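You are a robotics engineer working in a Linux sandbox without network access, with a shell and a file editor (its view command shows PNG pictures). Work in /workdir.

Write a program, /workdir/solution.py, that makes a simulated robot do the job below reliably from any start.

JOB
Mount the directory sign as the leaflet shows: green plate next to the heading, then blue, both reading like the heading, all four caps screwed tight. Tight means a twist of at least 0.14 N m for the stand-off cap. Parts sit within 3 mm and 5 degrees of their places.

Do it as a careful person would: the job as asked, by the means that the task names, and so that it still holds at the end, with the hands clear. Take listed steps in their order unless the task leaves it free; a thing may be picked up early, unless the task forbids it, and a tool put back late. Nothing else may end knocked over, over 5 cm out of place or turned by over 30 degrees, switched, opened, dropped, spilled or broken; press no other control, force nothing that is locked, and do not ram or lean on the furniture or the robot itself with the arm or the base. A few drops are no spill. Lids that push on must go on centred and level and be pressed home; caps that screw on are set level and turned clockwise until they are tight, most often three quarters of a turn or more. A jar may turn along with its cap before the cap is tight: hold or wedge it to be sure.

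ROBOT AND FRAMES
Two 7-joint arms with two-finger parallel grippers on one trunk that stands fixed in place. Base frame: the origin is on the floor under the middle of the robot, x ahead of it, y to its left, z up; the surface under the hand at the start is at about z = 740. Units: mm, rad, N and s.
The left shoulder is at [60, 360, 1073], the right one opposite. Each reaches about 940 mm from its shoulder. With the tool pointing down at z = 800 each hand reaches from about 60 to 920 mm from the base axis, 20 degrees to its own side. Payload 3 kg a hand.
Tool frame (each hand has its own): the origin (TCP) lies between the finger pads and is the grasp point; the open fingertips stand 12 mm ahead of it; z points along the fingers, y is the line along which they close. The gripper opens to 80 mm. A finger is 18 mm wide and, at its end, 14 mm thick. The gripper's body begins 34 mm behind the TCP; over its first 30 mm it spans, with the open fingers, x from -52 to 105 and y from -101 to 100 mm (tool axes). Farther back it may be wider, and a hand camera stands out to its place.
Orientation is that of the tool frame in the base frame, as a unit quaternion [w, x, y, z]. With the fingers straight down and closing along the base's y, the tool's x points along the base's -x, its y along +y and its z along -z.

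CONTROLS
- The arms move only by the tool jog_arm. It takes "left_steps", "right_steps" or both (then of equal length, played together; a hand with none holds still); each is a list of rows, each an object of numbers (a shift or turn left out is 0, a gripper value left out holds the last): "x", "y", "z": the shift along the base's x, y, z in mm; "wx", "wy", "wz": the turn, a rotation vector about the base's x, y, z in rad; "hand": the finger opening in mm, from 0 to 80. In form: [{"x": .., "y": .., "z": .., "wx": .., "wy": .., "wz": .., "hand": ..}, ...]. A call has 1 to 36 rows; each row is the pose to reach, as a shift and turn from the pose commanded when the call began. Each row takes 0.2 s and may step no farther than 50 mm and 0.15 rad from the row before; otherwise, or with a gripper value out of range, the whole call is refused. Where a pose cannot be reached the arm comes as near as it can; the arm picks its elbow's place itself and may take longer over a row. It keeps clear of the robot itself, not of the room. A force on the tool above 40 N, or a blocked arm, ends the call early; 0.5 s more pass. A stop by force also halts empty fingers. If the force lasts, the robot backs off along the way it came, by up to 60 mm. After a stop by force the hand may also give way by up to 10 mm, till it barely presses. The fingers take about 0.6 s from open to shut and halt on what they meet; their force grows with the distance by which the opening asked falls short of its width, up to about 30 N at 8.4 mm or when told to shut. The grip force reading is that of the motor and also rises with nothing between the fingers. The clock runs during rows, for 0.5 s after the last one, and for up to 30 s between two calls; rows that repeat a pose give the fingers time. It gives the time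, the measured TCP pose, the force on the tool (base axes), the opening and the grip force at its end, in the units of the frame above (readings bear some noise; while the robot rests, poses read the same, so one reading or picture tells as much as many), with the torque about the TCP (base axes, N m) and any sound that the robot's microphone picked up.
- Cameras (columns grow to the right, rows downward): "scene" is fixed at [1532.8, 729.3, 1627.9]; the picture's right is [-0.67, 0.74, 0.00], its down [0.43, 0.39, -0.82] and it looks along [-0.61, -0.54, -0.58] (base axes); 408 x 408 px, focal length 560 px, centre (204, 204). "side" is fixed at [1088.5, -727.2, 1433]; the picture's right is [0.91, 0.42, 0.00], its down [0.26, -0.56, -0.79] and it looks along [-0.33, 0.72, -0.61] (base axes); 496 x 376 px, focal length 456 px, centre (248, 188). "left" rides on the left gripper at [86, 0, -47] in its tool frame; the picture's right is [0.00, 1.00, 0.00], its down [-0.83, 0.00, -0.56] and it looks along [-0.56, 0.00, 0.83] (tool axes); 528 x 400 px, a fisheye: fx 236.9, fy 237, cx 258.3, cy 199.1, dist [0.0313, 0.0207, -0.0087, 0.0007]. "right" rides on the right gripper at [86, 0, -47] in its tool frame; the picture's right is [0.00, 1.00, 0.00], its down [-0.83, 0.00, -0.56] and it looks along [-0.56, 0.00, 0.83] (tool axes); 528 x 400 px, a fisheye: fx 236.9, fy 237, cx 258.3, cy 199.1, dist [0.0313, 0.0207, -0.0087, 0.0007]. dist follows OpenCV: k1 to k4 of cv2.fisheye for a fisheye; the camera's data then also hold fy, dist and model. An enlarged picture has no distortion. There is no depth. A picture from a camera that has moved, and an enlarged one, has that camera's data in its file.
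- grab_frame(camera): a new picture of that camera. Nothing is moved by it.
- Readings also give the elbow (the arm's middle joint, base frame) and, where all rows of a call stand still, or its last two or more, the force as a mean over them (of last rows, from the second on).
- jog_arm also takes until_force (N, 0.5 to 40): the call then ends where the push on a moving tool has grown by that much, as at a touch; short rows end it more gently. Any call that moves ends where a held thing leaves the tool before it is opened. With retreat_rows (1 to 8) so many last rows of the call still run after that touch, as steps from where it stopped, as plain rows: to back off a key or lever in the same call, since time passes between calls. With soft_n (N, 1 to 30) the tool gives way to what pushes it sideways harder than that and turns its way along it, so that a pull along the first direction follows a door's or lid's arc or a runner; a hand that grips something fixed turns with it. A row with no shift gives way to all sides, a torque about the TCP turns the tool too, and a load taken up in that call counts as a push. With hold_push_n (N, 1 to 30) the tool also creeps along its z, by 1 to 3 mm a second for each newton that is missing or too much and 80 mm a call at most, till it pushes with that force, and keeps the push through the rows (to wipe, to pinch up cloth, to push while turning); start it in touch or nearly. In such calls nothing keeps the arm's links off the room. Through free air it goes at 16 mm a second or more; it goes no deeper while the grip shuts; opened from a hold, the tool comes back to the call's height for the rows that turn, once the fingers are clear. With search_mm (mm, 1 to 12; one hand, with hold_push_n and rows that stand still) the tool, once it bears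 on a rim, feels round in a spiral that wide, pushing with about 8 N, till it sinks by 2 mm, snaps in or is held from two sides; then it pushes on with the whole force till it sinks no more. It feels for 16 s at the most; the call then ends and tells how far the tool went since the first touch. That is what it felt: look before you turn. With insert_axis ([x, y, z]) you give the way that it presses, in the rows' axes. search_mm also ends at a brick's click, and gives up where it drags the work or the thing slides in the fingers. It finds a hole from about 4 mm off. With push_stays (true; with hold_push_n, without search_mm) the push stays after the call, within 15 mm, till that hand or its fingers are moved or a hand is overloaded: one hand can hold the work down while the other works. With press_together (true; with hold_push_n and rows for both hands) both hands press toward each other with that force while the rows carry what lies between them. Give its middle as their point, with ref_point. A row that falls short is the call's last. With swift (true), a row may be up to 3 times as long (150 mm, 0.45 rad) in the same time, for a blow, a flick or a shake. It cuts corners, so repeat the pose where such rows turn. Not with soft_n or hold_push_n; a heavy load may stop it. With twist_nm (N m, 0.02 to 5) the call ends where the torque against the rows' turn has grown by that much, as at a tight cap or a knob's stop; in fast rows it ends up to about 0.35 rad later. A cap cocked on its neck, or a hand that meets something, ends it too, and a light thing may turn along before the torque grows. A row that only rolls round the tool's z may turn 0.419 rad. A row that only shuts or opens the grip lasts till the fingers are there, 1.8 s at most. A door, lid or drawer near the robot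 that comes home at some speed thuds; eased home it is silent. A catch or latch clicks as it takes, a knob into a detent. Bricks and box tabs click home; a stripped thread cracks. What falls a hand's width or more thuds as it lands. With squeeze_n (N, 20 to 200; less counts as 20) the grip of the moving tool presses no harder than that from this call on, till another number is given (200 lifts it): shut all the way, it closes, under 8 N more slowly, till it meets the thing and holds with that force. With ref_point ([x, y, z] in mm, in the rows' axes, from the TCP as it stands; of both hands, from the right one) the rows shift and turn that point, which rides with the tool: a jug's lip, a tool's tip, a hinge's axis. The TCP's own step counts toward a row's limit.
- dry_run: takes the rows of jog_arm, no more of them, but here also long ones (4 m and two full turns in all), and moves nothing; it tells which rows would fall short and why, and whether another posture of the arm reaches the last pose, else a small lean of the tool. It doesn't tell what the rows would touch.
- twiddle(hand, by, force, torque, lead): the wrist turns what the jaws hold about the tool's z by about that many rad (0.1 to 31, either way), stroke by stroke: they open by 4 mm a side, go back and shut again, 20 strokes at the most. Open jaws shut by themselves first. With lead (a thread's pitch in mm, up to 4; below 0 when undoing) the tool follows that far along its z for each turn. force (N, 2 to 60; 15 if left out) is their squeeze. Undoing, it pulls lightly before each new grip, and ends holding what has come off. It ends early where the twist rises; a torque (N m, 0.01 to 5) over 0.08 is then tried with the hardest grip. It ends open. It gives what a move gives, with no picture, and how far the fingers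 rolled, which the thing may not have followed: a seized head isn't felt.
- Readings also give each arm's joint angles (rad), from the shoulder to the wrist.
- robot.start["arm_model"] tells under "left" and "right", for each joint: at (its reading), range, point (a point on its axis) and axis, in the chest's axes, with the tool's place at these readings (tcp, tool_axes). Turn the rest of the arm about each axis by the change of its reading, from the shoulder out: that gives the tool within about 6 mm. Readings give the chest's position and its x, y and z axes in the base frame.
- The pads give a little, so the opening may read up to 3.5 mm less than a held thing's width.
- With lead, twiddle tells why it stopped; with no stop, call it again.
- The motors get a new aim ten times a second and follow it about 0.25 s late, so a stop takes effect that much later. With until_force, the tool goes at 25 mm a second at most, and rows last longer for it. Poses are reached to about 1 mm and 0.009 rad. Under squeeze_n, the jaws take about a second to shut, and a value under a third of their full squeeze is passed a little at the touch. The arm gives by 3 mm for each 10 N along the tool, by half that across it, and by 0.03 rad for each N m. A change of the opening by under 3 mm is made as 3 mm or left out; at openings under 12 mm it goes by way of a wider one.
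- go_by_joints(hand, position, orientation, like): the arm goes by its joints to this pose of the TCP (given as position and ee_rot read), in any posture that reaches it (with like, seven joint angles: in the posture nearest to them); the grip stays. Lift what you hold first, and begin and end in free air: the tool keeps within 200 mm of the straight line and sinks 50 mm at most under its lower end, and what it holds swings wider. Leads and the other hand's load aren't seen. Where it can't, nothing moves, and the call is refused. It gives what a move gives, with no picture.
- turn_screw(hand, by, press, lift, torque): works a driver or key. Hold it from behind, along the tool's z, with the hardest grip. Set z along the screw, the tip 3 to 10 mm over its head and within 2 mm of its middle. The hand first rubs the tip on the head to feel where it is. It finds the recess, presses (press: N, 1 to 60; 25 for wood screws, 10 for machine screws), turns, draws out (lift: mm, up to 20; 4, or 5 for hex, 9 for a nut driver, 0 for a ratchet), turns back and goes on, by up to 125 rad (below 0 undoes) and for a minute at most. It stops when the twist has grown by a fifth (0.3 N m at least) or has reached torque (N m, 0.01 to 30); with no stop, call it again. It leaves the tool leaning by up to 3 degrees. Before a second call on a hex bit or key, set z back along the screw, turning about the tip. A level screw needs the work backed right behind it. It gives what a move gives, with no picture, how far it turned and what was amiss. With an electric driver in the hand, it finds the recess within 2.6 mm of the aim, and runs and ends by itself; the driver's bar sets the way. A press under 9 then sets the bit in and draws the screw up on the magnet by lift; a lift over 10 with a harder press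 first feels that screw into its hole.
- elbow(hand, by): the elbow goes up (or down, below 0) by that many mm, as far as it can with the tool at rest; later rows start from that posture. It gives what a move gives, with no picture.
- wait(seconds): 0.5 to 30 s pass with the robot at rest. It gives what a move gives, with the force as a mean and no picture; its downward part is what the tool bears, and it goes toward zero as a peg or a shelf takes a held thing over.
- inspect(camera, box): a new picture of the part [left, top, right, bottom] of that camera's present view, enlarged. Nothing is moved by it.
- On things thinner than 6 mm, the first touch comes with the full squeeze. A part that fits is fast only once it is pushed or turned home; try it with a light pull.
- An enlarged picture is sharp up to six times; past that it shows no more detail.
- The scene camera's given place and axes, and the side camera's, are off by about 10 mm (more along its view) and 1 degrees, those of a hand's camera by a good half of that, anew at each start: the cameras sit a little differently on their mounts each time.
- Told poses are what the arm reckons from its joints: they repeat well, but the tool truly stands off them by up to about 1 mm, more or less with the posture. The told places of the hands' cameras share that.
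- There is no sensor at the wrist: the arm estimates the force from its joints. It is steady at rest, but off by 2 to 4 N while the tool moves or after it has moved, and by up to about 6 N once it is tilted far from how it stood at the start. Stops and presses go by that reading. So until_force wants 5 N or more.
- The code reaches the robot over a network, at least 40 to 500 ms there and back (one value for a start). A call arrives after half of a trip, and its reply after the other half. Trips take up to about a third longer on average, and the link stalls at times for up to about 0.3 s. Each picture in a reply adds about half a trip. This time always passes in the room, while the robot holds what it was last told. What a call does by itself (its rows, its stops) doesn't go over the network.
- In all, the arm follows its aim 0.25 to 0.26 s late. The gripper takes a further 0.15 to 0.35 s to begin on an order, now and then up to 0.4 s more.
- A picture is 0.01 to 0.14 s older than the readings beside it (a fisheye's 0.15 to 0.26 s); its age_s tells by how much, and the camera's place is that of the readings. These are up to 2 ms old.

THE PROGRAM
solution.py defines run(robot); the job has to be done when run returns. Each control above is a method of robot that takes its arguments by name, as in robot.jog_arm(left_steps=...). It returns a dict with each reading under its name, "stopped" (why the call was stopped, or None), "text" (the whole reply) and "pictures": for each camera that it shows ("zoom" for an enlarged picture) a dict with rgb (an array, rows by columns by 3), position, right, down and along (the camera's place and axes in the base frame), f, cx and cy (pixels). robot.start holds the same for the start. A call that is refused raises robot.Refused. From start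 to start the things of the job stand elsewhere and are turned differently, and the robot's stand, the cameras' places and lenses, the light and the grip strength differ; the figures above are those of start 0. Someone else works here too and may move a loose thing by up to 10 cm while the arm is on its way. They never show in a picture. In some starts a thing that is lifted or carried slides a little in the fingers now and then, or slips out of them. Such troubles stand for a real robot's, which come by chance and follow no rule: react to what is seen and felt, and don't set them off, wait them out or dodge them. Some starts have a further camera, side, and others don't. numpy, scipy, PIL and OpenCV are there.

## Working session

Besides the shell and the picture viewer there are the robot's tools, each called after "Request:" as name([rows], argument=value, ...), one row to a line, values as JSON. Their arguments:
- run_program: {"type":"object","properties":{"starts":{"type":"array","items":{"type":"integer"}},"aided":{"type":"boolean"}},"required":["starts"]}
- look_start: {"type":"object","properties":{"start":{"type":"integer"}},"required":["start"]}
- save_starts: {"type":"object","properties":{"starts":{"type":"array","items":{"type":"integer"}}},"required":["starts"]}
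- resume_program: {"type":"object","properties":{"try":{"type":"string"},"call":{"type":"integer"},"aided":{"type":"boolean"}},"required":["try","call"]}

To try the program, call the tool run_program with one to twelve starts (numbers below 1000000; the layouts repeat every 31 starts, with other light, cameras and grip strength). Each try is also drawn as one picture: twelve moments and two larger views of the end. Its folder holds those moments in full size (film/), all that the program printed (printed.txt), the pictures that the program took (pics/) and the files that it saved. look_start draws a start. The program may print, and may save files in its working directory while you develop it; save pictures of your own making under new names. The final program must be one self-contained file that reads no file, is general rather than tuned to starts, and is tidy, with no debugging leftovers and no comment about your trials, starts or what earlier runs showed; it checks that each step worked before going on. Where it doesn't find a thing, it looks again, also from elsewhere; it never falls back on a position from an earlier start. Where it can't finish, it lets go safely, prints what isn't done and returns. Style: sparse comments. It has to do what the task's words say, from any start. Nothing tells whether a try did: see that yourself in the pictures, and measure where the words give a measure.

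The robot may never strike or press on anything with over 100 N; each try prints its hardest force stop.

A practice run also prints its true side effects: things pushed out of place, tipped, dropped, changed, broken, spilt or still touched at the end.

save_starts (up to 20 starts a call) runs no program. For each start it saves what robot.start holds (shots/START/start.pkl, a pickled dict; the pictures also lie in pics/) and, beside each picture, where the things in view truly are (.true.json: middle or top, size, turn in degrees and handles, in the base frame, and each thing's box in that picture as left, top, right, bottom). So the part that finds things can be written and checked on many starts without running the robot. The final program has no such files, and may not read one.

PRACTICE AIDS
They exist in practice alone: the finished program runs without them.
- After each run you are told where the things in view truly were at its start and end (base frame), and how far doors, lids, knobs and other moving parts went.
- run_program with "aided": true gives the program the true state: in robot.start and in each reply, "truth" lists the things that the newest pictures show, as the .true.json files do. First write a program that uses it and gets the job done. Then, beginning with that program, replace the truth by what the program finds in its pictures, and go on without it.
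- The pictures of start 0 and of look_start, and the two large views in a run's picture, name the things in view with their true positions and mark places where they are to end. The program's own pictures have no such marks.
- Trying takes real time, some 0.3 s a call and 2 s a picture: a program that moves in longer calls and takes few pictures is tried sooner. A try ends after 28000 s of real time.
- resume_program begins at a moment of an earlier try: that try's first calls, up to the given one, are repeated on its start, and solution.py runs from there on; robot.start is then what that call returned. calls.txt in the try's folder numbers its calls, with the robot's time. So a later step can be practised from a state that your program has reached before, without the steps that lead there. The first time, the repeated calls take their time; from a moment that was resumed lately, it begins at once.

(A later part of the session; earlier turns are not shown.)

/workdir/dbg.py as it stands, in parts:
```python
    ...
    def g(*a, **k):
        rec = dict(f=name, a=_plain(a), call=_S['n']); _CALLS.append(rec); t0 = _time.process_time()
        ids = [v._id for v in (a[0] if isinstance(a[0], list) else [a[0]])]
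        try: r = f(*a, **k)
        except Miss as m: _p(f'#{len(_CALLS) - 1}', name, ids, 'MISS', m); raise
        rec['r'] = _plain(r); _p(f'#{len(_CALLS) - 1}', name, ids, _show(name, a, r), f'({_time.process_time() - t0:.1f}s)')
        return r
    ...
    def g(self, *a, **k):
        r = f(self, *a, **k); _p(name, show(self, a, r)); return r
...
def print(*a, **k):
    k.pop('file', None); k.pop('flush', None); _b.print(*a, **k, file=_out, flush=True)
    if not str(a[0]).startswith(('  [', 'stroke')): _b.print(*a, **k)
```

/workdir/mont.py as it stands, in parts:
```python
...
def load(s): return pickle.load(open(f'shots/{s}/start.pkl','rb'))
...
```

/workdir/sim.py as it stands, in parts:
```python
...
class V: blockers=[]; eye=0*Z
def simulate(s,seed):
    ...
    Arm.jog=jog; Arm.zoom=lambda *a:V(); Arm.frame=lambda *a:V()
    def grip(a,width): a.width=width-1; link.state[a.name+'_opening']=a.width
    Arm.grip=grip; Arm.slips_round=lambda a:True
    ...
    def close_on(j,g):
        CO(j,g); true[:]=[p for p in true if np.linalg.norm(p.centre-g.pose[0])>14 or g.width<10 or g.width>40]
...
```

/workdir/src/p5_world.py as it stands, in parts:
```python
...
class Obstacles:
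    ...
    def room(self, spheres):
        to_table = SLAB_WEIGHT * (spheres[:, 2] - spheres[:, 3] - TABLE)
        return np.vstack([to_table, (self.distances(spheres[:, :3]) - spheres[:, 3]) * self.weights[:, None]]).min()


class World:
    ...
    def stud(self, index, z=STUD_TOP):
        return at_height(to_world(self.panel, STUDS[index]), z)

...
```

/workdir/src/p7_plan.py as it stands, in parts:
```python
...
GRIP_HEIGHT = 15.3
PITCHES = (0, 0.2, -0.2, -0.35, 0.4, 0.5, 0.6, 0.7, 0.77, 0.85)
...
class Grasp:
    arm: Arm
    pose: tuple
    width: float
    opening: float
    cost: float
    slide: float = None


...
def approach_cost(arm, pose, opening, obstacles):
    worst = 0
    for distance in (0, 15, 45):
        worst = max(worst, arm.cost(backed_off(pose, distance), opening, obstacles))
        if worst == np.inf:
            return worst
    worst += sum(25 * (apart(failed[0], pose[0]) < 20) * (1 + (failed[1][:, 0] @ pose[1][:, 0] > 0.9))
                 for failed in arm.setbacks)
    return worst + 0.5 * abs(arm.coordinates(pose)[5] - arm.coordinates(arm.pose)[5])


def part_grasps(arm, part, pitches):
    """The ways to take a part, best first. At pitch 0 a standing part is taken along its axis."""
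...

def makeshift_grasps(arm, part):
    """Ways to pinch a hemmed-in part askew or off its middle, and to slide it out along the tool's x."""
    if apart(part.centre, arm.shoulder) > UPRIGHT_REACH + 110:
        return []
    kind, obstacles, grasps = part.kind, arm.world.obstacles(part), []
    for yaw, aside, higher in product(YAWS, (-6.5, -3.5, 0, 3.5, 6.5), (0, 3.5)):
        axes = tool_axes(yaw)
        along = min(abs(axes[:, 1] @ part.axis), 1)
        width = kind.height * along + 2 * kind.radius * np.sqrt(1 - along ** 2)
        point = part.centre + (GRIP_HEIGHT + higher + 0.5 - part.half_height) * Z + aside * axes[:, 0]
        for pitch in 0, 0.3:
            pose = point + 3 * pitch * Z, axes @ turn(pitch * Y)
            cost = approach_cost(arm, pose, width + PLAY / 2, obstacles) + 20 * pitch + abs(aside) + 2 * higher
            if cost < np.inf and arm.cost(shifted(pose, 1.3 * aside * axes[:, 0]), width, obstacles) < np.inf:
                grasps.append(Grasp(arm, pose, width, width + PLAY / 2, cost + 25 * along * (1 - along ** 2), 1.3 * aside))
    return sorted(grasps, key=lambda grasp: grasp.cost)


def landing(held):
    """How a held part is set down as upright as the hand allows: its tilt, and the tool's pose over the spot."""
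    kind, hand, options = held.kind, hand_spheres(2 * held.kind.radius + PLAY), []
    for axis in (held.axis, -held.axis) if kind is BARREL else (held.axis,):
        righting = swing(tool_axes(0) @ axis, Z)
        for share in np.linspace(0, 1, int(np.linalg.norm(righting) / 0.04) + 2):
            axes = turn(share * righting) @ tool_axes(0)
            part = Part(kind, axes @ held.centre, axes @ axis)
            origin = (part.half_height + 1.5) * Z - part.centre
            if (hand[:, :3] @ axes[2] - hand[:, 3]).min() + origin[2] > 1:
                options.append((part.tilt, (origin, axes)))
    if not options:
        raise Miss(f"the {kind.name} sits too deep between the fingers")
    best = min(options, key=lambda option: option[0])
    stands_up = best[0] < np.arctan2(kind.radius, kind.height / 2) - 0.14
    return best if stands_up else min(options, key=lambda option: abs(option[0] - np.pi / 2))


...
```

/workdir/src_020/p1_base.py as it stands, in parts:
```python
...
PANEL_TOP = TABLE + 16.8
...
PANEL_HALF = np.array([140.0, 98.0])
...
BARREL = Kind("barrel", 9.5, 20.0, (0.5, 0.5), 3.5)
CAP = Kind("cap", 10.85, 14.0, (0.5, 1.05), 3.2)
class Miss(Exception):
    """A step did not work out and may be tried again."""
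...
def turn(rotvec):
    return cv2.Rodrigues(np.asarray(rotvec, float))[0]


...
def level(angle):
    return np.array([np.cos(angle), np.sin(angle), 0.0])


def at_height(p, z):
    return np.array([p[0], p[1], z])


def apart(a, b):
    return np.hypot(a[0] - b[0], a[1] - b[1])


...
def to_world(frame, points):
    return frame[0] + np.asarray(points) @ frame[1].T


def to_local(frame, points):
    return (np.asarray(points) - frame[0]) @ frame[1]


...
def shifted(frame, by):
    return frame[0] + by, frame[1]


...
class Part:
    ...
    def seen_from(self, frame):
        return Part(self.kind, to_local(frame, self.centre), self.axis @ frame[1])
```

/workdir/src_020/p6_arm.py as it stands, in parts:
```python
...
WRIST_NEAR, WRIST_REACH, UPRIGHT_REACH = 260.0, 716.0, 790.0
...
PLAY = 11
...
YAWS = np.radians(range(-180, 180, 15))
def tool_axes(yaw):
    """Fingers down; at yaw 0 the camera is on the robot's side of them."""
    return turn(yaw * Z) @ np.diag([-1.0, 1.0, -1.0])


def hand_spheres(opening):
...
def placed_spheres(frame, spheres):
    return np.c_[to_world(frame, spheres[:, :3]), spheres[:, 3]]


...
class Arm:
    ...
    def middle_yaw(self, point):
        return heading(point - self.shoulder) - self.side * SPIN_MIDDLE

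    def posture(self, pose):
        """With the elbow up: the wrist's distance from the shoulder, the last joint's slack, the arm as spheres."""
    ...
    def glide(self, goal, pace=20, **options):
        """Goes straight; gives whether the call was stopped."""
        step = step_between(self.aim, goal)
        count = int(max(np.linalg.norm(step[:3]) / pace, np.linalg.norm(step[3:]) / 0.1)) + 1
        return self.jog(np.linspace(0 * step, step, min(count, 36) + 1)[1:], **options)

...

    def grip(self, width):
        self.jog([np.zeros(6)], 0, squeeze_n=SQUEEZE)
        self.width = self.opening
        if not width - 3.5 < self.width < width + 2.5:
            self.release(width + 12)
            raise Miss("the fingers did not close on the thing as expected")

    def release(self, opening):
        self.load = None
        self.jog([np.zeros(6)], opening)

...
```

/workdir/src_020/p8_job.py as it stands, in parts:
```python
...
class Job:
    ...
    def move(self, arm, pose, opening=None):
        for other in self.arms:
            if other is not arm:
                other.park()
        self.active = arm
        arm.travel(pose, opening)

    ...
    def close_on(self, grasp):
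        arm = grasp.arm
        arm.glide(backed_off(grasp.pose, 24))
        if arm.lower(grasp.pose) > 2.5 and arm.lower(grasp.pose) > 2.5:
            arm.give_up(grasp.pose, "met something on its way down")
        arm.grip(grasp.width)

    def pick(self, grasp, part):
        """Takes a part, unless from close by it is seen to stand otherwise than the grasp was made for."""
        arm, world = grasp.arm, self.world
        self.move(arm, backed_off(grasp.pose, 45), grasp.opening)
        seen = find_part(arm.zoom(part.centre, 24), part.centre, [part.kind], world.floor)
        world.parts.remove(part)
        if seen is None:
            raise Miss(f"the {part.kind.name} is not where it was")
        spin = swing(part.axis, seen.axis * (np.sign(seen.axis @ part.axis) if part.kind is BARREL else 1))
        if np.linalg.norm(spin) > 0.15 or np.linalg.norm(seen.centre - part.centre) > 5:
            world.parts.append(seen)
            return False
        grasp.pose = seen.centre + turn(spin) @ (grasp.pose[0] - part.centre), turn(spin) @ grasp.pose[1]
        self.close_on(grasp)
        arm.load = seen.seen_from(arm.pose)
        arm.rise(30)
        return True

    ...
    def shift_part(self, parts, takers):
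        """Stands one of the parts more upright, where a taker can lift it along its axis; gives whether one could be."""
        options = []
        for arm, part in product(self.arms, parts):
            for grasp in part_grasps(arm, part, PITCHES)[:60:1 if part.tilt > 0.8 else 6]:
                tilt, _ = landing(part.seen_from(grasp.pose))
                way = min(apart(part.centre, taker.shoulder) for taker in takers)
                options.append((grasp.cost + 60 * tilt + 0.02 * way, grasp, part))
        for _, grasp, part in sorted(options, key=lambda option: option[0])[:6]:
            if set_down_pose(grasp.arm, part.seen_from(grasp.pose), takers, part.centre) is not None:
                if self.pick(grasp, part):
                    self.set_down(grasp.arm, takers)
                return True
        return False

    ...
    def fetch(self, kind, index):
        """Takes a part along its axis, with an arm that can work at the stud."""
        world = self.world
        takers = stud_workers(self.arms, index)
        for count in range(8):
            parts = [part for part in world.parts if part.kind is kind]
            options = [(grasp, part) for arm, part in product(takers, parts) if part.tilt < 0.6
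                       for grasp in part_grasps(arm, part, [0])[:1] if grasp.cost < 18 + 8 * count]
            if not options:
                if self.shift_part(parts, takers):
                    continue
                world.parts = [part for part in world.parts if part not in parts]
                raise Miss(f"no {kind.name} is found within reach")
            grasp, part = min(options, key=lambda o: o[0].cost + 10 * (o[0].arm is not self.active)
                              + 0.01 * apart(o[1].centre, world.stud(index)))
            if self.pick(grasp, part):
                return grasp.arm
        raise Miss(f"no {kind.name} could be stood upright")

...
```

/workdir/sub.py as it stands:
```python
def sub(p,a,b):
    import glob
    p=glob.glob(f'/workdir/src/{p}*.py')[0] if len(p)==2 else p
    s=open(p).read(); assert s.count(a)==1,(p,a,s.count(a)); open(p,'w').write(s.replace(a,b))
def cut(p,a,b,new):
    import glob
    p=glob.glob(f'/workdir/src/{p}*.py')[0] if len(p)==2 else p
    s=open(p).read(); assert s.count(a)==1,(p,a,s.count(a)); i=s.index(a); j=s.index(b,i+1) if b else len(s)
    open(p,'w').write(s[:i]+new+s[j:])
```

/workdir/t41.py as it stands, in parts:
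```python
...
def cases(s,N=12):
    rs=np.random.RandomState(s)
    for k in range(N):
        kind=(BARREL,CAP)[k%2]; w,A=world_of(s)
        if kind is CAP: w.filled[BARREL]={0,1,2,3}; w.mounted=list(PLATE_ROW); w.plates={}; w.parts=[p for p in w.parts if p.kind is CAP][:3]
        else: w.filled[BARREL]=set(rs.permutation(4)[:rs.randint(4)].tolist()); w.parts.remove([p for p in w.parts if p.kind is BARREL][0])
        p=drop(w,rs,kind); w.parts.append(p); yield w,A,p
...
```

View /workdir/v/a.png

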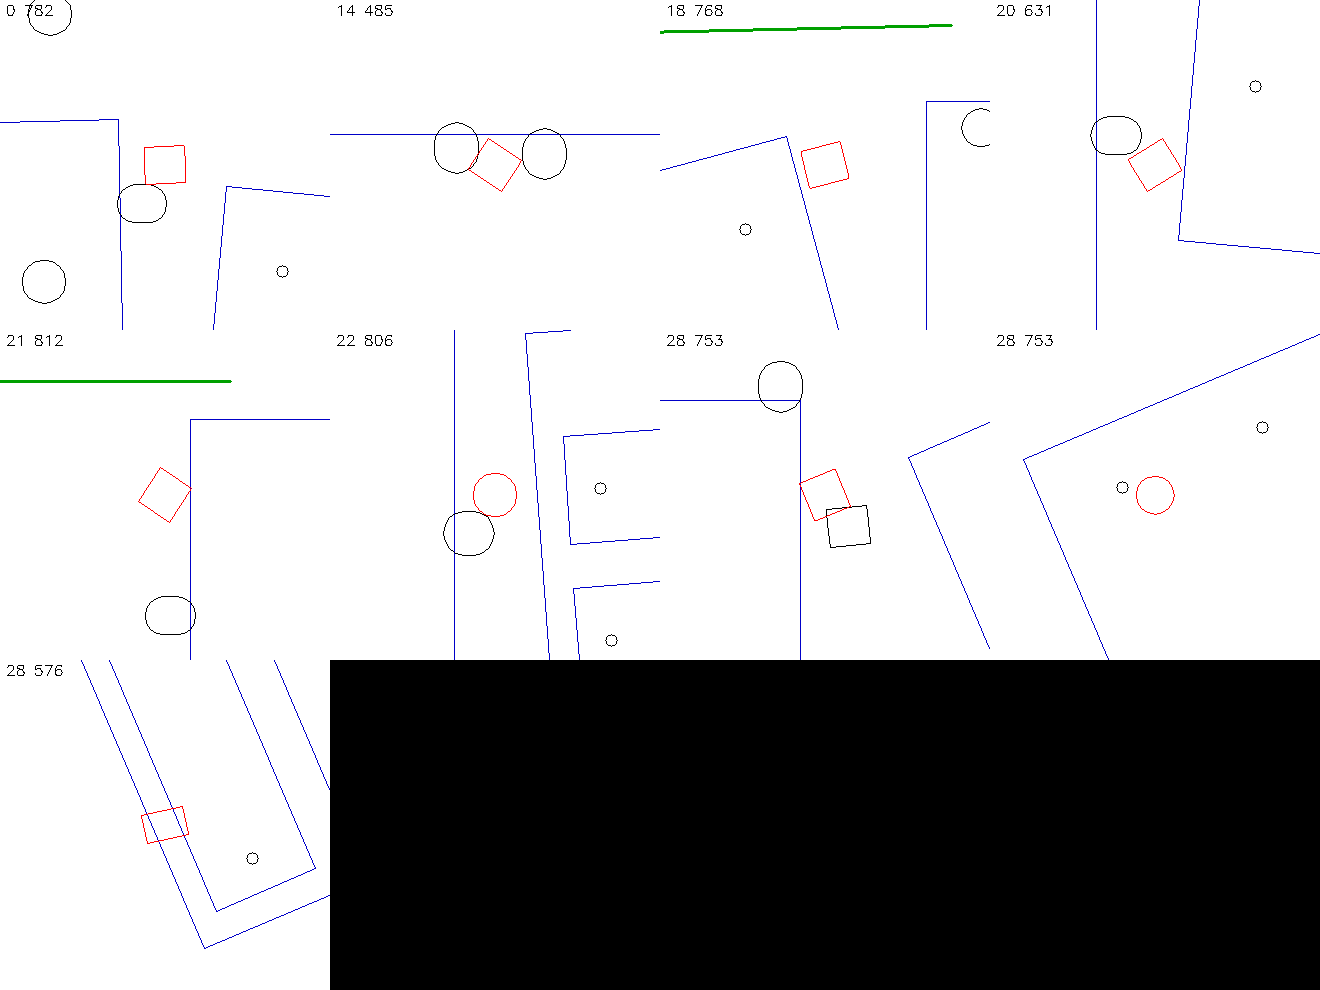

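```bash
cd /workdir && cat > e9.py <<'E'
from sub import *
sub('p7','''    slide: float = None
''','''    give: float = 3.5
    slide: tuple = ()
''')
sub('p7','''    worst += sum(25 * (apart(failed[0], pose[0]) < 20) * (1 + (failed[1][:, 0] @ pose[1][:, 0] > 0.9))
                 for failed in arm.setbacks)
''','''    for failed in arm.setbacks:
        off, alike = apart(failed[0], pose[0]), (failed[1] * pose[1]).sum(0)
        worst += 25 * (off < 20) * (1 + (alike[0] > 0.9)) + 45 * (off < 3 and abs(alike[1]) > 0.97)
''')
cut('p7','def makeshift_grasps(','def landing(','''def makeshift_grasps(arm, part):
    """Ways to pinch a hemmed-in part askew or off its middle, and to slide it clear before it is lifted."""
    if apart(part.centre, arm.shoulder) > UPRIGHT_REACH + 60:
        return []
    kind, obstacles, grasps = part.kind, arm.world.obstacles(part), []
    for yaw, pitch, aside, higher in product(YAWS, (0, -0.3, 0.3), (-6.5, -3.5, 0, 3.5, 6.5), (0.5, 4)):
        axes = tool_axes(yaw)
        along = min(abs(axes[:, 1] @ part.axis), 1)
        width = kind.height * along + 2 * kind.radius * np.sqrt(1 - along ** 2)
        point = part.centre + (GRIP_HEIGHT - part.half_height + higher + 3 * abs(pitch)) * Z + aside * axes[:, 0]
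        pose, slide = (point, axes @ turn(pitch * Y)), 1.3 * aside * axes[:, 0]
        cost = approach_cost(arm, pose, width + PLAY / 2, obstacles)
        if cost < np.inf and arm.cost(shifted(pose, slide), width, obstacles) < np.inf:
            cost += 30 + 20 * abs(pitch) + abs(aside) + 2 * higher + 25 * along * (1 - along ** 2)
            grasps.append(Grasp(arm, pose, width, width + PLAY / 2, cost, width - CAP.height + 3.5, slide))
    return sorted(grasps, key=lambda grasp: grasp.cost)


''')
sub('p6','''    def grip(self, width):''','''    def grip(self, width, give=3.5):''')
sub('p6','''if not width - 3.5 < self.width''','''if not width - give < self.width''')
sub('p8','''        arm.grip(grasp.width)
''','''        arm.grip(grasp.width, grasp.give)
        if np.any(grasp.slide):
            arm.glide(shifted(arm.aim, grasp.slide), pace=4)
''')
sub('p8','''        self.close_on(grasp)
        arm.load = seen.seen_from(arm.pose)
''','''        self.close_on(grasp)
        arm.load = seen.seen_from(shifted(arm.pose, -grasp.slide))
''')
sub('p7','''    slide: tuple = ()
''','''    slide: np.ndarray = 0
''')
sub('p8','''            for grasp in part_grasps(arm, part, PITCHES)[:60:1 if part.tilt > 0.8 else 6]:
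''','''            grasps = part_grasps(arm, part, PITCHES)[:60:1 if part.tilt > 0.8 else 6]
            if not grasps or grasps[0].cost > 30:
                grasps += makeshift_grasps(arm, part)[:6]
            for grasp in grasps:
''')
sub('p8','''                if self.shift_part(parts, takers):
                    continue
''','''                neighbours = [other for other, part in product(world.parts, parts)
                              if other.kind is not kind and apart(other.centre, part.centre) < 45]
                if self.shift_part(parts, takers) or self.shift_part(neighbours, self.arms):
                    continue
''')
sub('sim.py','def grip(a,width):','def grip(a,width,give=0):')
E
python3 e9.py && ./mk d && cat > t42.py <<'E'
from t40 import *
import t41
E
sed -i 's/^ims=\[\]/if __name__!="__main__": raise SystemExit\nims=[]/' t41.py; cat > t42.py <<'E'
from t40 import *
exec(open('t41.py').read().split('if __name__')[0])
for s,x in (0,782),(14,485),(18,768),(20,631),(21,812),(22,806),(28,753),(28,576),(0,701),(0,668),(2,711),(1,550),(5,654):
    for w,A,p in cases(s):
        if abs(p.centre[0]-x)<1:
            t0=time.time(); gs=sorted([g for a in A for g in makeshift_grasps(a,p)],key=lambda g:g.cost)
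            print(s,x,len(gs),f'{time.time()-t0:.1f}s',*[(g.arm.name,round(g.cost),g.pose[0]-p.centre,g.slide,round(g.width,1),round(landing(p.seen_from(g.pose))[0],2)) for g in gs[:1]])
E
python3 t42.py 2>&1 | cut -c1-200
```

```text
2010 solution.py
0 782 0 0.4s
14 485 0 0.7s
18 768 0 0.6s
20 631 0 0.7s
21 812 0 0.4s
22 806 0 0.4s
28 753 0 0.4s
28 753 173 0.8s ('left', 32, array([0. , 0. , 5.8]), array([0., 0., 0.]), np.float64(19.0), np.float64(0.0))
28 576 0 0.8s
0 701 17 0.7s ('left', 46, array([0. , 6.5, 5.8]), array([-0.  ,  8.45,  0.  ]), np.float64(19.0), np.float64(0.0))
2 711 0 0.7s
1 550 205 1.3s ('right', 38, array([0. , 0. , 6.3]), array([-0., -0.,  0.]), np.float64(26.2), np.float64(1.57))
5 654 140 1.0s ('left', 36, array([0.  , 0.  , 4.95]), array([-0.,  0.,  0.]), np.float64(22.4), np.float64(1.57))
```

```bash
cd /workdir && cat > t42.py <<'E'
from t40 import *
exec(open('t41.py').read().split('if __name__')[0])
for s,x in (18,768),(21,812),(2,711):
    for w,A,p in cases(s):
        if abs(p.centre[0]-x)<1:
            a=min(A,key=lambda a:apart(a.shoulder,p.centre)); ob=w.obstacles(p); print(s,p.centre,p.axis,a.name,w.leaflet[0],[q.centre for q in w.parts if apart(q.centre,p.centre)<50])
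            for pitch in (-.3,0,.3):
              o=[]
              for yaw in YAWS[::2]:
                pose=p.centre+10*Z,tool_axes(yaw)@turn(pitch*Y); sp,sl,links,_=a.posture(pose); H=placed_spheres(pose,hand_spheres(30))
                o.append(f'{np.degrees(yaw):.0f}:{sp:.0f},{sl:.1f},{ob.room(H[:64]):.0f},{ob.room(H[64:]):.0f},{ob.room(links):.0f}')
              print(pitch,' '.join(o))
E
python3 t42.py 2>&1 | cut -c1-330
```

```text
18 [768.41 -59.12 749.5 ] [-0.24  0.97  0.  ] right [833.41  87.72 741.  ] [array([768.41, -59.12, 749.5 ])]
-0.3 -180:747,0.9,-54,-41,101 -150:752,0.4,-54,-32,106 -120:740,-0.1,-49,-19,123 -90:716,-0.1,-5,-16,107 -60:688,0.3,1,-3,94 -30:662,0.8,-32,-1,85 0:645,1.5,-54,-7,86 30:641,2.2,-54,9,93 60:652,2.7,-47,-5,102 90:673,2.2,-22,-15,112 120:701,1.7,-16,-20,124 150:728,1.3,-39,-30,110
0 -180:690,0.9,-51,-19,117 -150:690,0.4,-51,-11,117 -120:690,-0.1,-51,-10,117 -90:690,0.1,-10,-12,117 -60:690,0.6,-3,-11,117 -30:690,1.2,-43,2,117 0:690,1.7,-51,2,117 30:690,2.2,-51,4,117 60:690,2.7,-51,-10,117 90:690,2.5,-10,-12,117 120:690,2.0,-3,-11,117 150:690,1.4,-43,-10,117
0.3 -180:645,0.9,-54,-7,86 -150:641,0.3,-54,9,93 -120:652,-0.1,-47,-5,102 -90:673,0.1,-22,-15,112 -60:701,0.6,-16,-20,124 -30:728,1.2,-39,-2,110 0:747,1.7,-54,15,101 30:752,2.2,-54,0,106 60:740,2.6,-49,-19,123 90:716,2.5,-5,-16,107 120:688,2.0,1,-14,94 150:662,1.4,-32,-5,85
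21 [ 812.44 -147.33  749.5 ] [-0.83  0.56  0.  ] right [869.  30. 741.] [array([ 812.44, -147.33,  749.5 ])]
-0.3 -180:762,0.7,-6,-51,99 -150:762,0.3,-6,-42,105 -120:747,-0.3,0,-30,119 -90:721,0.1,17,-26,103 -60:693,0.5,0,-13,91 -30:669,1.0,-6,15,104 0:655,1.6,-6,3,111 30:654,2.3,-6,12,110 60:668,2.6,-6,-10,110 90:691,2.1,16,-20,120 120:720,1.7,-6,-30,126 150:746,1.2,-6,-15,119
0 -180:702,0.8,2,-29,126 -150:702,0.3,2,-21,126 -120:702,-0.3,2,-21,126 -90:702,0.2,16,-22,126 -60:702,0.8,2,-21,126 -30:702,1.3,2,2,126 0:702,1.8,2,22,126 30:702,2.3,2,14,126 60:702,2.8,2,-21,126 90:702,2.4,16,-22,126 120:702,1.8,2,-21,126 150:702,1.3,2,-9,126
0.3 -180:655,0.8,-6,-1,111 -150:654,0.1,-6,5,110 -120:668,-0.3,-6,-10,110 -90:691,0.2,16,-20,120 -60:720,0.8,-6,-30,126 -30:746,1.3,-6,-11,119 0:762,1.8,-6,6,99 30:762,2.3,-6,1,105 60:747,2.8,0,-30,119 90:721,2.4,17,-26,103 120:693,1.8,0,-13,91 150:669,1.3,-6,5,104
2 [710.84 150.5  750.  ] [0. 0. 1.] left [477.94 -37.35 741.  ] [array([691., 177., 753.]), array([710.84, 150.5 , 750.  ])]
-0.3 -180:664,0.7,-48,0,92 -150:648,1.1,-41,6,106 -120:623,1.5,-29,16,104 -90:597,1.9,5,-7,95 -60:575,2.4,-13,-5,84 -30:560,2.3,-36,-4,76 0:562,1.4,-47,6,69 30:579,0.7,-42,-6,78 60:601,0.3,-15,-7,75 90:628,-0.1,3,-10,84 120:652,-0.2,-3,-6,85 150:666,0.3,-33,-7,83
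0 -180:605,0.8,-49,1,86 -150:605,1.3,-49,1,86 -120:605,1.9,-18,3,86 -90:605,2.4,6,1,86 -60:605,2.8,-1,1,86 -30:605,2.3,-43,1,86 0:605,1.8,-49,1,86 30:605,1.2,-49,1,86 60:605,0.7,-18,3,86 90:605,0.2,6,1,86 120:605,-0.2,-1,1,86 150:605,0.3,-43,1,86
0.3 -180:562,0.8,-47,6,69 -150:579,1.3,-42,-4,78 -120:601,1.9,-15,-7,75 -90:628,2.4,3,-13,84 -60:652,2.6,-3,-13,85 -30:666,2.2,-33,-7,83 0:664,1.8,-48,0,92 30:648,1.2,-41,6,106 60:623,0.7,-29,16,104 90:597,0.2,5,15,95 120:575,-0.2,-13,6,84 150:560,0.0,-36,-4,76
```

```bash
cd /workdir && cat > e9.py <<'E'
from sub import *
sub('p7','''    for yaw, pitch, aside, higher in product(YAWS, (0, -0.3, 0.3), (-6.5, -3.5, 0, 3.5, 6.5), (0.5, 4)):
''','''    heights = (0.5, 4, 6.5) if abs(part.axis[2]) > 0.7 else (0.5, 4)
    for yaw, pitch, aside, higher in product(YAWS, (0, -0.3, 0.3), (-6.5, -3.5, 0, 3.5, 6.5), heights):
''')
E
python3 e9.py && ./mk d && grep -n "heights = (0.5" src/p7_plan.py; (python3 sim.py 0 3 13 16 > o1.txt 2>&1 &) ; SLIP=0.012 SEEDS="1 2" python3 sim.py 2 9 29 > o2.txt 2>&1; sleep 5; cat o1.txt o2.txt | cut -c1-260
```

```text
2011 solution.py
66:    heights = (0.5, 4, 6.5) if abs(part.axis[2]) > 0.7 else (0.5, 4)
0 0 ok 14s turn 0 sets 5 drags 0 
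3 0 ok 7s turn 0 sets 1 drags 0 
13 0 ok 26s turn 3 sets 5 drags 2 
16 0 ok 6s turn 0 sets 1 drags 0 
2 1 ok 15s turn 0 sets 5 drags 0 
9 1 ok 28s turn -51 sets 4 drags 6 
29 1 ok 11s turn 0 sets 2 drags 0 
2 2 ok 20s turn 0 sets 5 drags 0 
9 2 ok 38s turn -50 sets 6 drags 6 
29 2 ok 13s turn 0 sets 3 drags 0 
```

```bash
cd /workdir && cat > drops2.py <<'E'


# DEV: lets things fall in awkward places, to practise the recovery
_s0 = Job.slip_over_stud
_D = dict(rs=None, n=dict(barrel=0, cap=0))
def _slip(self, arm, index, yaws, seat):
    if _D['rs'] is None: _D['rs'] = np.random.RandomState(int(abs(arm.pose[0].sum()) * 10) % 100000)
    rs, w, kind = _D['rs'], self.world, arm.load.kind
    _D['n'][kind.name] += 1
    if _D['n'][kind.name] in (1, 4):
        for _ in range(40):
            on_panel = kind is BARREL and _D['n']['barrel'] == 4
            if on_panel:
                spot = w.stud(list(w.filled[BARREL])[0]) + 21 * level(rs.rand() * 6.28); z = PANEL_TOP + 40
            else:
                near = to_local(w.panel, arm.pose[0]); i = int(np.argmax(np.abs(near[:2]) - PANEL_HALF))
                loc = np.r_[rs.uniform(-0.8, 0.8, 2) * PANEL_HALF, 0]; loc[i] = np.sign(near[i]) * (PANEL_HALF[i] + kind.radius + rs.uniform(0.5, 2))
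                spot = to_world(w.panel, loc); z = 800
            pose = at_height(spot, z + 8), tool_axes(arm.middle_yaw(spot) + rs.uniform(-1, 1))
            if arm.cost(pose, 30, w.obstacles()) < 8:
                self.move(arm, pose); arm.release(arm.width + 10); w.lost_at = arm.pose[0]
                print(f'DROP {kind.name} at {arm.pose[0].round()} {to_local(w.panel, arm.pose[0]).round()}')
                raise Miss('what was held has slipped out')
    return _s0(self, arm, index, yaws, seat)
Job.slip_over_stud = _slip
_k0 = Job.close_on
def _close(self, g):
    if g.give != 3.5: print(f'MAKESHIFT {g.pose[0].round(1)} width {g.width:.1f} slide {np.round(g.slide, 1)} cost {g.cost:.0f}')
    return _k0(self, g)
Job.close_on = _close
E
./mk d drops2.py
```

```text
2041 solution.py
```

Request:
run_program(starts=[12,14,15,17], aided=true)

```text
start 12: the program ran to its end; ended at 1219 s after 657 calls; force stops 0; side effects: none; picture: runs/021_start12/film.png
truly, at the start (base frame, mm): directory panel middle [747.0, -105.0, 764.0], turned -9.0 degrees; stand-off barrel middle [697.0, 194.0, 756.0], turned -39.0 degrees; stand-off barrel middle [574.0, 333.0, 756.0], turned -63.0 degrees; stand-off barrel middle [511.0, 234.0, 756.0], turned 81.0 degrees; stand-off barrel middle [615.0, 282.0, 756.0], turned 154.0 degrees; green door plate middle [650.0, -327.0, 760.0], turned -180.0 degrees; blue door plate middle [650.0, -423.0, 760.0], turned -180.0 degrees; stand-off cap middle [795.0, 173.0, 753.0], turned -169.0 degrees; stand-off cap middle [871.0, 207.0, 747.0], turned -163.0 degrees; stand-off cap middle [713.0, 139.0, 753.0], turned 116.0 degrees; stand-off cap middle [671.0, 304.0, 753.0], turned -170.0 degrees; stand-off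 board middle [650.0, 235.0, 743.0], turned 90.0 degrees; directory leaflet middle [390.0, -70.0, 873.0], turned 90.0 degrees; plate board middle [650.0, -375.0, 749.0], turned 90.0 degrees
truly, at the end (base frame, mm): directory panel middle [687.0, -136.0, 764.0], turned -8.0 degrees; stand-off barrel middle [786.0, -208.0, 767.0], turned -66.0 degrees; stand-off barrel middle [583.0, -103.0, 767.0], turned -74.0 degrees; stand-off barrel middle [797.0, -134.0, 767.0], turned 83.0 degrees; stand-off barrel middle [571.0, -179.0, 767.0], turned 155.0 degrees; green door plate middle [690.0, -118.0, 779.0], turned -8.0 degrees; blue door plate middle [679.0, -193.0, 779.0], turned -8.0 degrees; stand-off cap middle [786.0, -208.0, 789.0], turned 178.0 degrees; stand-off cap middle [582.0, -103.0, 789.0], turned -176.0 degrees; stand-off cap middle [572.0, -179.0, 789.0], turned 91.0 degrees; stand-off cap middle [796.0, -133.0, 789.0], turned -178.0 degrees; plate board middle [650.0, -376.0, 749.0], turned 90.0 degrees; printed yellow t-shirt middle [679.0, -613.0, 772.0], its own corners (two of the hem, then the upper outer ends) [[675.0, -534.0, 741.0], [683.0, -606.0, 741.0], [581.0, -662.0, 741.0], [756.0, -558.0, 741.0]], the middle of its top edge [657.0, -697.0, 745.0], 20% lying open
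DROP barrel at [709.  12. 808.] [-56. 108.  51.]
Trouble in mounting a barrel: what was held has slipped out.
MAKESHIFT [711.4  17.1 755.8] width 19.0 slide [1.2 4.4 0. ] cost 36
DROP barrel at [574. -86. 805.] [-117.   37.   48.]
Trouble in mounting a barrel: what was held has slipped out.
DROP cap at [668. -24. 808.] [-32. 110.  51.]
Trouble in screwing on a cap: what was held has slipped out.
DROP cap at [637. -21. 808.] [-63. 110.  51.]
Trouble in screwing on a cap: what was held has slipped out.
MAKESHIFT [634.5 -10.1 755.8] width 23.1 slide [-0.   8.5  0. ] cost 41
The sign is mounted.

start 14: the program ran to its end; ended at 1118 s after 657 calls; force stops 0; side effects: none; picture: runs/021_start14/film.png
truly, at the start (base frame, mm): directory panel middle [592.0, 76.0, 764.0], turned 19.0 degrees; stand-off barrel middle [580.0, -154.0, 756.0], turned 125.0 degrees; stand-off barrel middle [696.0, -133.0, 756.0], turned -59.0 degrees; stand-off barrel middle [663.0, -212.0, 756.0], turned 2.0 degrees; stand-off barrel middle [810.0, -255.0, 753.0], turned 26.0 degrees; green door plate middle [650.0, 327.0, 760.0], turned 0.0 degrees; blue door plate middle [650.0, 423.0, 760.0], turned 0.0 degrees; stand-off cap middle [493.0, -189.0, 751.0], turned -44.0 degrees; stand-off cap middle [490.0, -233.0, 750.0], turned -4.0 degrees; stand-off cap middle [629.0, -102.0, 750.0], turned 156.0 degrees; stand-off cap middle [594.0, -209.0, 753.0], turned -173.0 degrees; stand-off board middle [650.0, -235.0, 743.0], turned -90.0 degrees; plate board middle [650.0, 375.0, 749.0], turned -90.0 degrees; directory leaflet middle [910.0, 70.0, 873.0], turned -90.0 degrees
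truly, at the end (base frame, mm): directory panel middle [592.0, 76.0, 764.0], turned 20.0 degrees; stand-off barrel middle [713.0, 58.0, 767.0], turned -168.0 degrees; stand-off barrel middle [485.0, 57.0, 767.0], turned -37.0 degrees; stand-off barrel middle [510.0, -15.0, 767.0], turned 0.0 degrees; stand-off barrel middle [687.0, 130.0, 767.0], turned -121.0 degrees; green door plate middle [586.0, 93.0, 779.0], turned 20.0 degrees; blue door plate middle [613.0, 22.0, 779.0], turned 20.0 degrees; stand-off cap middle [485.0, 57.0, 789.0], turned 93.0 degrees; stand-off cap middle [510.0, -15.0, 789.0], turned 10.0 degrees; stand-off cap middle [688.0, 130.0, 789.0], turned 148.0 degrees; stand-off cap middle [714.0, 58.0, 789.0], turned 74.0 degrees; printed yellow t-shirt middle [621.0, 613.0, 772.0], its own corners (two of the hem, then the upper outer ends) [[625.0, 534.0, 741.0], [617.0, 606.0, 741.0], [719.0, 662.0, 741.0], [544.0, 558.0, 741.0]], the middle of its top edge [643.0, 697.0, 745.0], 20% lying open; plate board middle [650.0, 375.0, 749.0], turned -90.0 degrees
DROP barrel at [566. -49. 808.] [ -67. -109.   51.]
Trouble in mounting a barrel: what was held has slipped out.
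Trouble in mounting a barrel: the left arm met something on its way down.
Trouble in mounting a barrel: the barrel is not where it was.
DROP barrel at [491.  78. 804.] [-95.  34.  47.]
Trouble in mounting a barrel: what was held has slipped out.
MAKESHIFT [567.1 -52.2 755.8] width 19.0 slide [ 1.2 -4.4  0. ] cost 37
DROP cap at [592. -41. 808.] [ -40. -111.   51.]
Trouble in screwing on a cap: what was held has slipped out.
DROP cap at [717.   5. 808.] [  91. -110.   51.]
Trouble in screwing on a cap: what was held has slipped out.
MAKESHIFT [719.9   0.5 760.2] width 21.7 slide [ 1.2 -4.4  0. ] cost 54
The sign is mounted.

start 15: the program ran to its end; ended at 1159 s after 651 calls; force stops 0; side effects: none; picture: runs/021_start15/film.png
truly, at the start (base frame, mm): directory panel middle [679.0, -94.0, 764.0], turned 90.0 degrees; stand-off barrel middle [575.0, 165.0, 756.0], turned -10.0 degrees; stand-off barrel middle [654.0, 312.0, 756.0], turned 122.0 degrees; stand-off barrel middle [518.0, 128.0, 756.0], turned -35.0 degrees; stand-off barrel middle [477.0, 271.0, 749.0], turned -92.0 degrees; green door plate middle [650.0, -327.0, 760.0], turned 180.0 degrees; blue door plate middle [650.0, -423.0, 760.0], turned 180.0 degrees; stand-off cap middle [856.0, 133.0, 747.0], turned 15.0 degrees; stand-off cap middle [809.0, 200.0, 750.0], turned -28.0 degrees; stand-off cap middle [695.0, 102.0, 750.0], turned 141.0 degrees; stand-off cap middle [690.0, 208.0, 753.0], turned 0.0 degrees; plate board middle [650.0, -375.0, 749.0], turned 90.0 degrees; directory leaflet middle [390.0, -70.0, 873.0], turned 90.0 degrees; stand-off board middle [650.0, 235.0, 743.0], turned 90.0 degrees; printed yellow t-shirt middle [679.0, -613.0, 772.0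], its own corners (two of the hem, then the upper outer ends) [[674.0, -534.0, 741.0], [683.0, -606.0, 741.0], [581.0, -663.0, 741.0], [756.0, -559.0, 741.0]], the middle of its top edge [657.0, -697.0, 745.0], 20% lying open
truly, at the end (base frame, mm): directory panel middle [677.0, -91.0, 764.0], turned 90.0 degrees; stand-off barrel middle [735.0, 17.0, 767.0], turned 134.0 degrees; stand-off barrel middle [659.0, 17.0, 767.0], turned 155.0 degrees; stand-off barrel middle [660.0, -199.0, 767.0], turned -55.0 degrees; stand-off barrel middle [736.0, -199.0, 767.0], turned -169.0 degrees; green door plate middle [659.0, -92.0, 779.0], turned 90.0 degrees; blue door plate middle [735.0, -92.0, 779.0], turned 90.0 degrees; stand-off cap middle [658.0, 17.0, 789.0], turned -113.0 degrees; stand-off cap middle [736.0, -199.0, 789.0], turned -99.0 degrees; stand-off cap middle [734.0, 17.0, 789.0], turned 130.0 degrees; stand-off cap middle [660.0, -199.0, 789.0], turned -101.0 degrees; plate board middle [650.0, -375.0, 749.0], turned 90.0 degrees; printed yellow t-shirt middle [679.0, -613.0, 772.0], its own corners (two of the hem, then the upper outer ends) [[674.0, -534.0, 741.0], [683.0, -606.0, 741.0], [581.0, -663.0, 741.0], [756.0, -559.0, 741.0]], the middle of its top edge [657.0, -697.0, 745.0], 20% lying open
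Trouble in finding the things: jog_arm was refused: row 1 steps farther than a row can; nothing moved.
DROP barrel at [655.  57. 808.] [150.  23.  51.]
Trouble in mounting a barrel: what was held has slipped out.
DROP barrel at [ 677. -187.  805.] [-95.   2.  48.]
Trouble in mounting a barrel: what was held has slipped out.
DROP cap at [748.  58. 808.] [152. -69.  51.]
Trouble in screwing on a cap: what was held has slipped out.
DROP cap at [657.  60. 808.] [151.  24.  51.]
Trouble in screwing on a cap: what was held has slipped out.
The sign is mounted.

start 17: the program ran to its end; ended at 1305 s after 693 calls; force stops 0; side effects: none; picture: runs/021_start17/film.png
truly, at the start (base frame, mm): directory panel middle [676.0, -128.0, 764.0], turned -81.0 degrees; stand-off barrel middle [601.0, 68.0, 756.0], turned 165.0 degrees; stand-off barrel middle [564.0, 110.0, 756.0], turned -26.0 degrees; stand-off barrel middle [637.0, 253.0, 756.0], turned 174.0 degrees; stand-off barrel middle [568.0, 228.0, 756.0], turned -124.0 degrees; green door plate middle [713.0, -380.0, 760.0], turned -179.0 degrees; blue door plate middle [715.0, -476.0, 760.0], turned -179.0 degrees; stand-off cap middle [825.0, 93.0, 753.0], turned -88.0 degrees; stand-off cap middle [820.0, 172.0, 753.0], turned 77.0 degrees; stand-off cap middle [763.0, 63.0, 753.0], turned -164.0 degrees; stand-off cap middle [759.0, 143.0, 753.0], turned -27.0 degrees; directory leaflet middle [440.0, -120.0, 873.0], turned 90.0 degrees; stand-off board middle [703.0, 173.0, 743.0], turned 89.0 degrees; plate board middle [714.0, -428.0, 749.0], turned 91.0 degrees
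truly, at the end (base frame, mm): directory panel middle [697.0, -139.0, 764.0], turned -85.0 degrees; stand-off barrel middle [629.0, -37.0, 767.0], turned 148.0 degrees; stand-off barrel middle [648.0, -251.0, 767.0], turned -30.0 degrees; stand-off barrel middle [724.0, -245.0, 767.0], turned -113.0 degrees; stand-off barrel middle [705.0, -30.0, 767.0], turned -93.0 degrees; green door plate middle [715.0, -137.0, 779.0], turned -85.0 degrees; blue door plate middle [639.0, -144.0, 779.0], turned -85.0 degrees; stand-off cap middle [648.0, 12.0, 747.0], turned -127.0 degrees; stand-off cap middle [724.0, -245.0, 789.0], turned 64.0 degrees; stand-off cap middle [614.0, 6.0, 747.0], turned 131.0 degrees; stand-off cap middle [705.0, -30.0, 789.0], turned -43.0 degrees; directory leaflet middle [440.0, -120.0, 873.0], turned 90.0 degrees
Trouble in mounting a barrel: the barrel is not where it was.
DROP barrel at [616.  15. 808.] [-150.  -40.   51.]
Trouble in mounting a barrel: what was held has slipped out.
DROP barrel at [629. -59. 805.] [-87. -60.  48.]
Trouble in mounting a barrel: what was held has slipped out.
DROP cap at [614.   4. 808.] [-152.  -70.   51.]
Trouble in screwing on a cap: what was held has slipped out.
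Trouble in screwing on a cap: what was held has slipped out.
DROP cap at [651.  10. 808.] [-152.  -34.   52.]
Trouble in screwing on a cap: what was held has slipped out.
Trouble in screwing on a cap: no cap is found within reach.
Trouble in screwing on a cap: no cap is found within reach.
Trouble in screwing on a cap: no cap is found within reach.
Trouble in screwing on a cap: no cap is found within reach.
Trouble in screwing on a cap: no cap is found within reach.
Trouble in screwing on a cap: no cap is found within reach.
Trouble in screwing on a cap: no cap is found within reach.
Trouble in screwing on a cap: no cap is found within reach.
Gave up screwing on a cap.
Not done: 2 caps not tight.
```

```bash
cd /workdir && grep -n -B6 -A3 "refused" runs/021_start15/trace.txt | cut -c1-170; head -8 runs/021_start15/calls.txt | cut -c1-300; grep -n -A22 "DROP cap at .651" runs/021_start17/trace.txt | cut -c1-170 | head -50
```

```text
19-  [48 t94] #18 find_part [25] None (0.4s)
20-  [50 t97] #19 find_part [26] barrel [516.79 128.77 756.  ] tilt 0.0 m 0.83 err [-1.21  0.77  0.  ] tilt 0 yaw -35.0 (0.4s)
21-  [52 t101] #20 find_part [27] None (0.4s)
22-  [54 t104] #21 find_part [28] None (0.4s)
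23-  [56 t113] #22 find_part [29] None (0.4s)
24-  [58 t116] #23 find_part [30] None (0.4s)
25:Trouble in finding the things: jog_arm was refused: row 1 steps farther than a row can; nothing moved.
26-  [77 t148] #24 find_panel [31, 32, 33, 34, 35, 36] [677.41 -93.47 756.8 ] yaw 89.73 tilt 0.0 err [-1.59  0.53 -7.2 ] tilt 0 yaw 90.0 (2.4s)
27-  [77 t148] #25 find_leaflet [31, 32, 33, 34, 35, 36] [486.41 -67.86 741.  ] yaw 0.01 tilt 0.0  (3.8s)
28-  [77 t148] #26 find_boards [31, 32, 33, 34, 35, 36] [array([649., 236.]), array([ 648., -376.])] (2.5s)
1 3.8 s jog_arm
2 5.9 s jog_arm
3 6.0 s grab_frame
4 7.9 s jog_arm
5 8.1 s grab_frame
6 10.0 s jog_arm
7 10.3 s grab_frame
8 14.3 s jog_arm
226:DROP cap at [651.  10. 808.] [-152.  -34.   52.]
227-Trouble in screwing on a cap: what was held has slipped out.
228-  [554 t1030] #111 find_panel [132, 133, 134, 135, 136, 137] [ 697.17 -138.88  756.8 ] yaw -85.22 tilt 0.0 err [ 0.17  0.12 -7.2 ] tilt 0 yaw -85.0 (2.1s)
229-  [554 t1030] #112 find_leaflet [132, 133, 134, 135, 136, 137] [ 537.55 -117.19  741.  ] yaw 0.13 tilt 0.0  (3.3s)
230-  [554 t1030] #113 find_boards [132, 133, 134, 135, 136, 137] [array([704., 177.]), array([ 714., -429.])] (2.1s)
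231-  [556 t1041] sees_on_stud cap 2 False panel [ 697.17 -138.88  756.8 ]
232-  [556 t1041] #114 find_blobs [132, 133, 134, 135, 136, 137] [(650, 17), (614, 11), (542, 77), (833, 62), (704, -10), (488, 101), (566, 59), (734, 11), (422, -385), (
233-  [557 t1041] #115 find_part [139] cap [648.2   12.09 747.  ] tilt 0.0 m 0.84 err [0.2  0.09 0.  ] tilt 0 yaw -127.0 (0.3s)
234-Trouble in screwing on a cap: no cap is found within reach.
235-  [572 t1065] #116 find_panel [140, 141, 142, 143, 144, 145] [ 697.42 -138.63  756.8 ] yaw -85.16 tilt 0.0 err [ 0.42  0.37 -7.2 ] tilt 0 yaw -85.0 (2.0s)
236-  [572 t1065] #117 find_leaflet [140, 141, 142, 143, 144, 145] [ 537.61 -118.    741.  ] yaw -0.26 tilt 0.0  (3.1s)
237-  [572 t1065] #118 find_boards [140, 141, 142, 143, 144, 145] [array([704., 177.]), array([ 714., -429.])] (2.0s)
238-  [574 t1076] sees_on_stud cap 2 False panel [ 697.42 -138.63  756.8 ]
239-  [574 t1076] #119 find_blobs [140, 141, 142, 143, 144, 145] [(650, 17), (614, 11), (545, 80), (833, 62), (575, 59), (713, -7), (332, -400), (323, 101), (491, 104), (
240-  [575 t1076] #120 find_part [147] cap [614.     7.62 747.  ] tilt 0.0 m 0.78 err [-0.    1.62  0.  ] tilt 0 yaw 131.0 (0.4s)
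241-  [576 t1076] #121 find_part [148] cap [647.6   14.45 747.  ] tilt 0.0 m 0.80 err [-0.4   2.45  0.  ] tilt 0 yaw -127.0 (0.3s)
242-Trouble in screwing on a cap: no cap is found within reach.
243-  [591 t1102] #122 find_panel [149, 150, 151, 152, 153, 154] [ 697.61 -138.99  756.8 ] yaw -85.22 tilt 0.0 err [ 0.61  0.01 -7.2 ] tilt 0 yaw -85.0 (2.1s)
244-  [591 t1102] #123 find_leaflet [149, 150, 151, 152, 153, 154] [ 537.97 -115.95  741.  ] yaw 0.12 tilt 0.0  (3.3s)
245-  [591 t1102] #124 find_boards [149, 150, 151, 152, 153, 154] [array([705., 177.]), array([ 714., -429.])] (2.1s)
246-  [593 t1112] sees_on_stud cap 2 False panel [ 697.61 -138.99  756.8 ]
247-  [593 t1112] #125 find_blobs [149, 150, 151, 152, 153, 154] [(650, 17), (614, 11), (545, 80), (734, 8), (833, 62), (575, 59), (422, -334), (704, -13), (485, 101), (4
248-  [594 t1112] #126 find_part [156] cap [614.43   5.86 747.  ] tilt 0.0 m 0.82 err [ 0.43 -0.14  0.  ] tilt 0 yaw 131.0 (0.4s)
```

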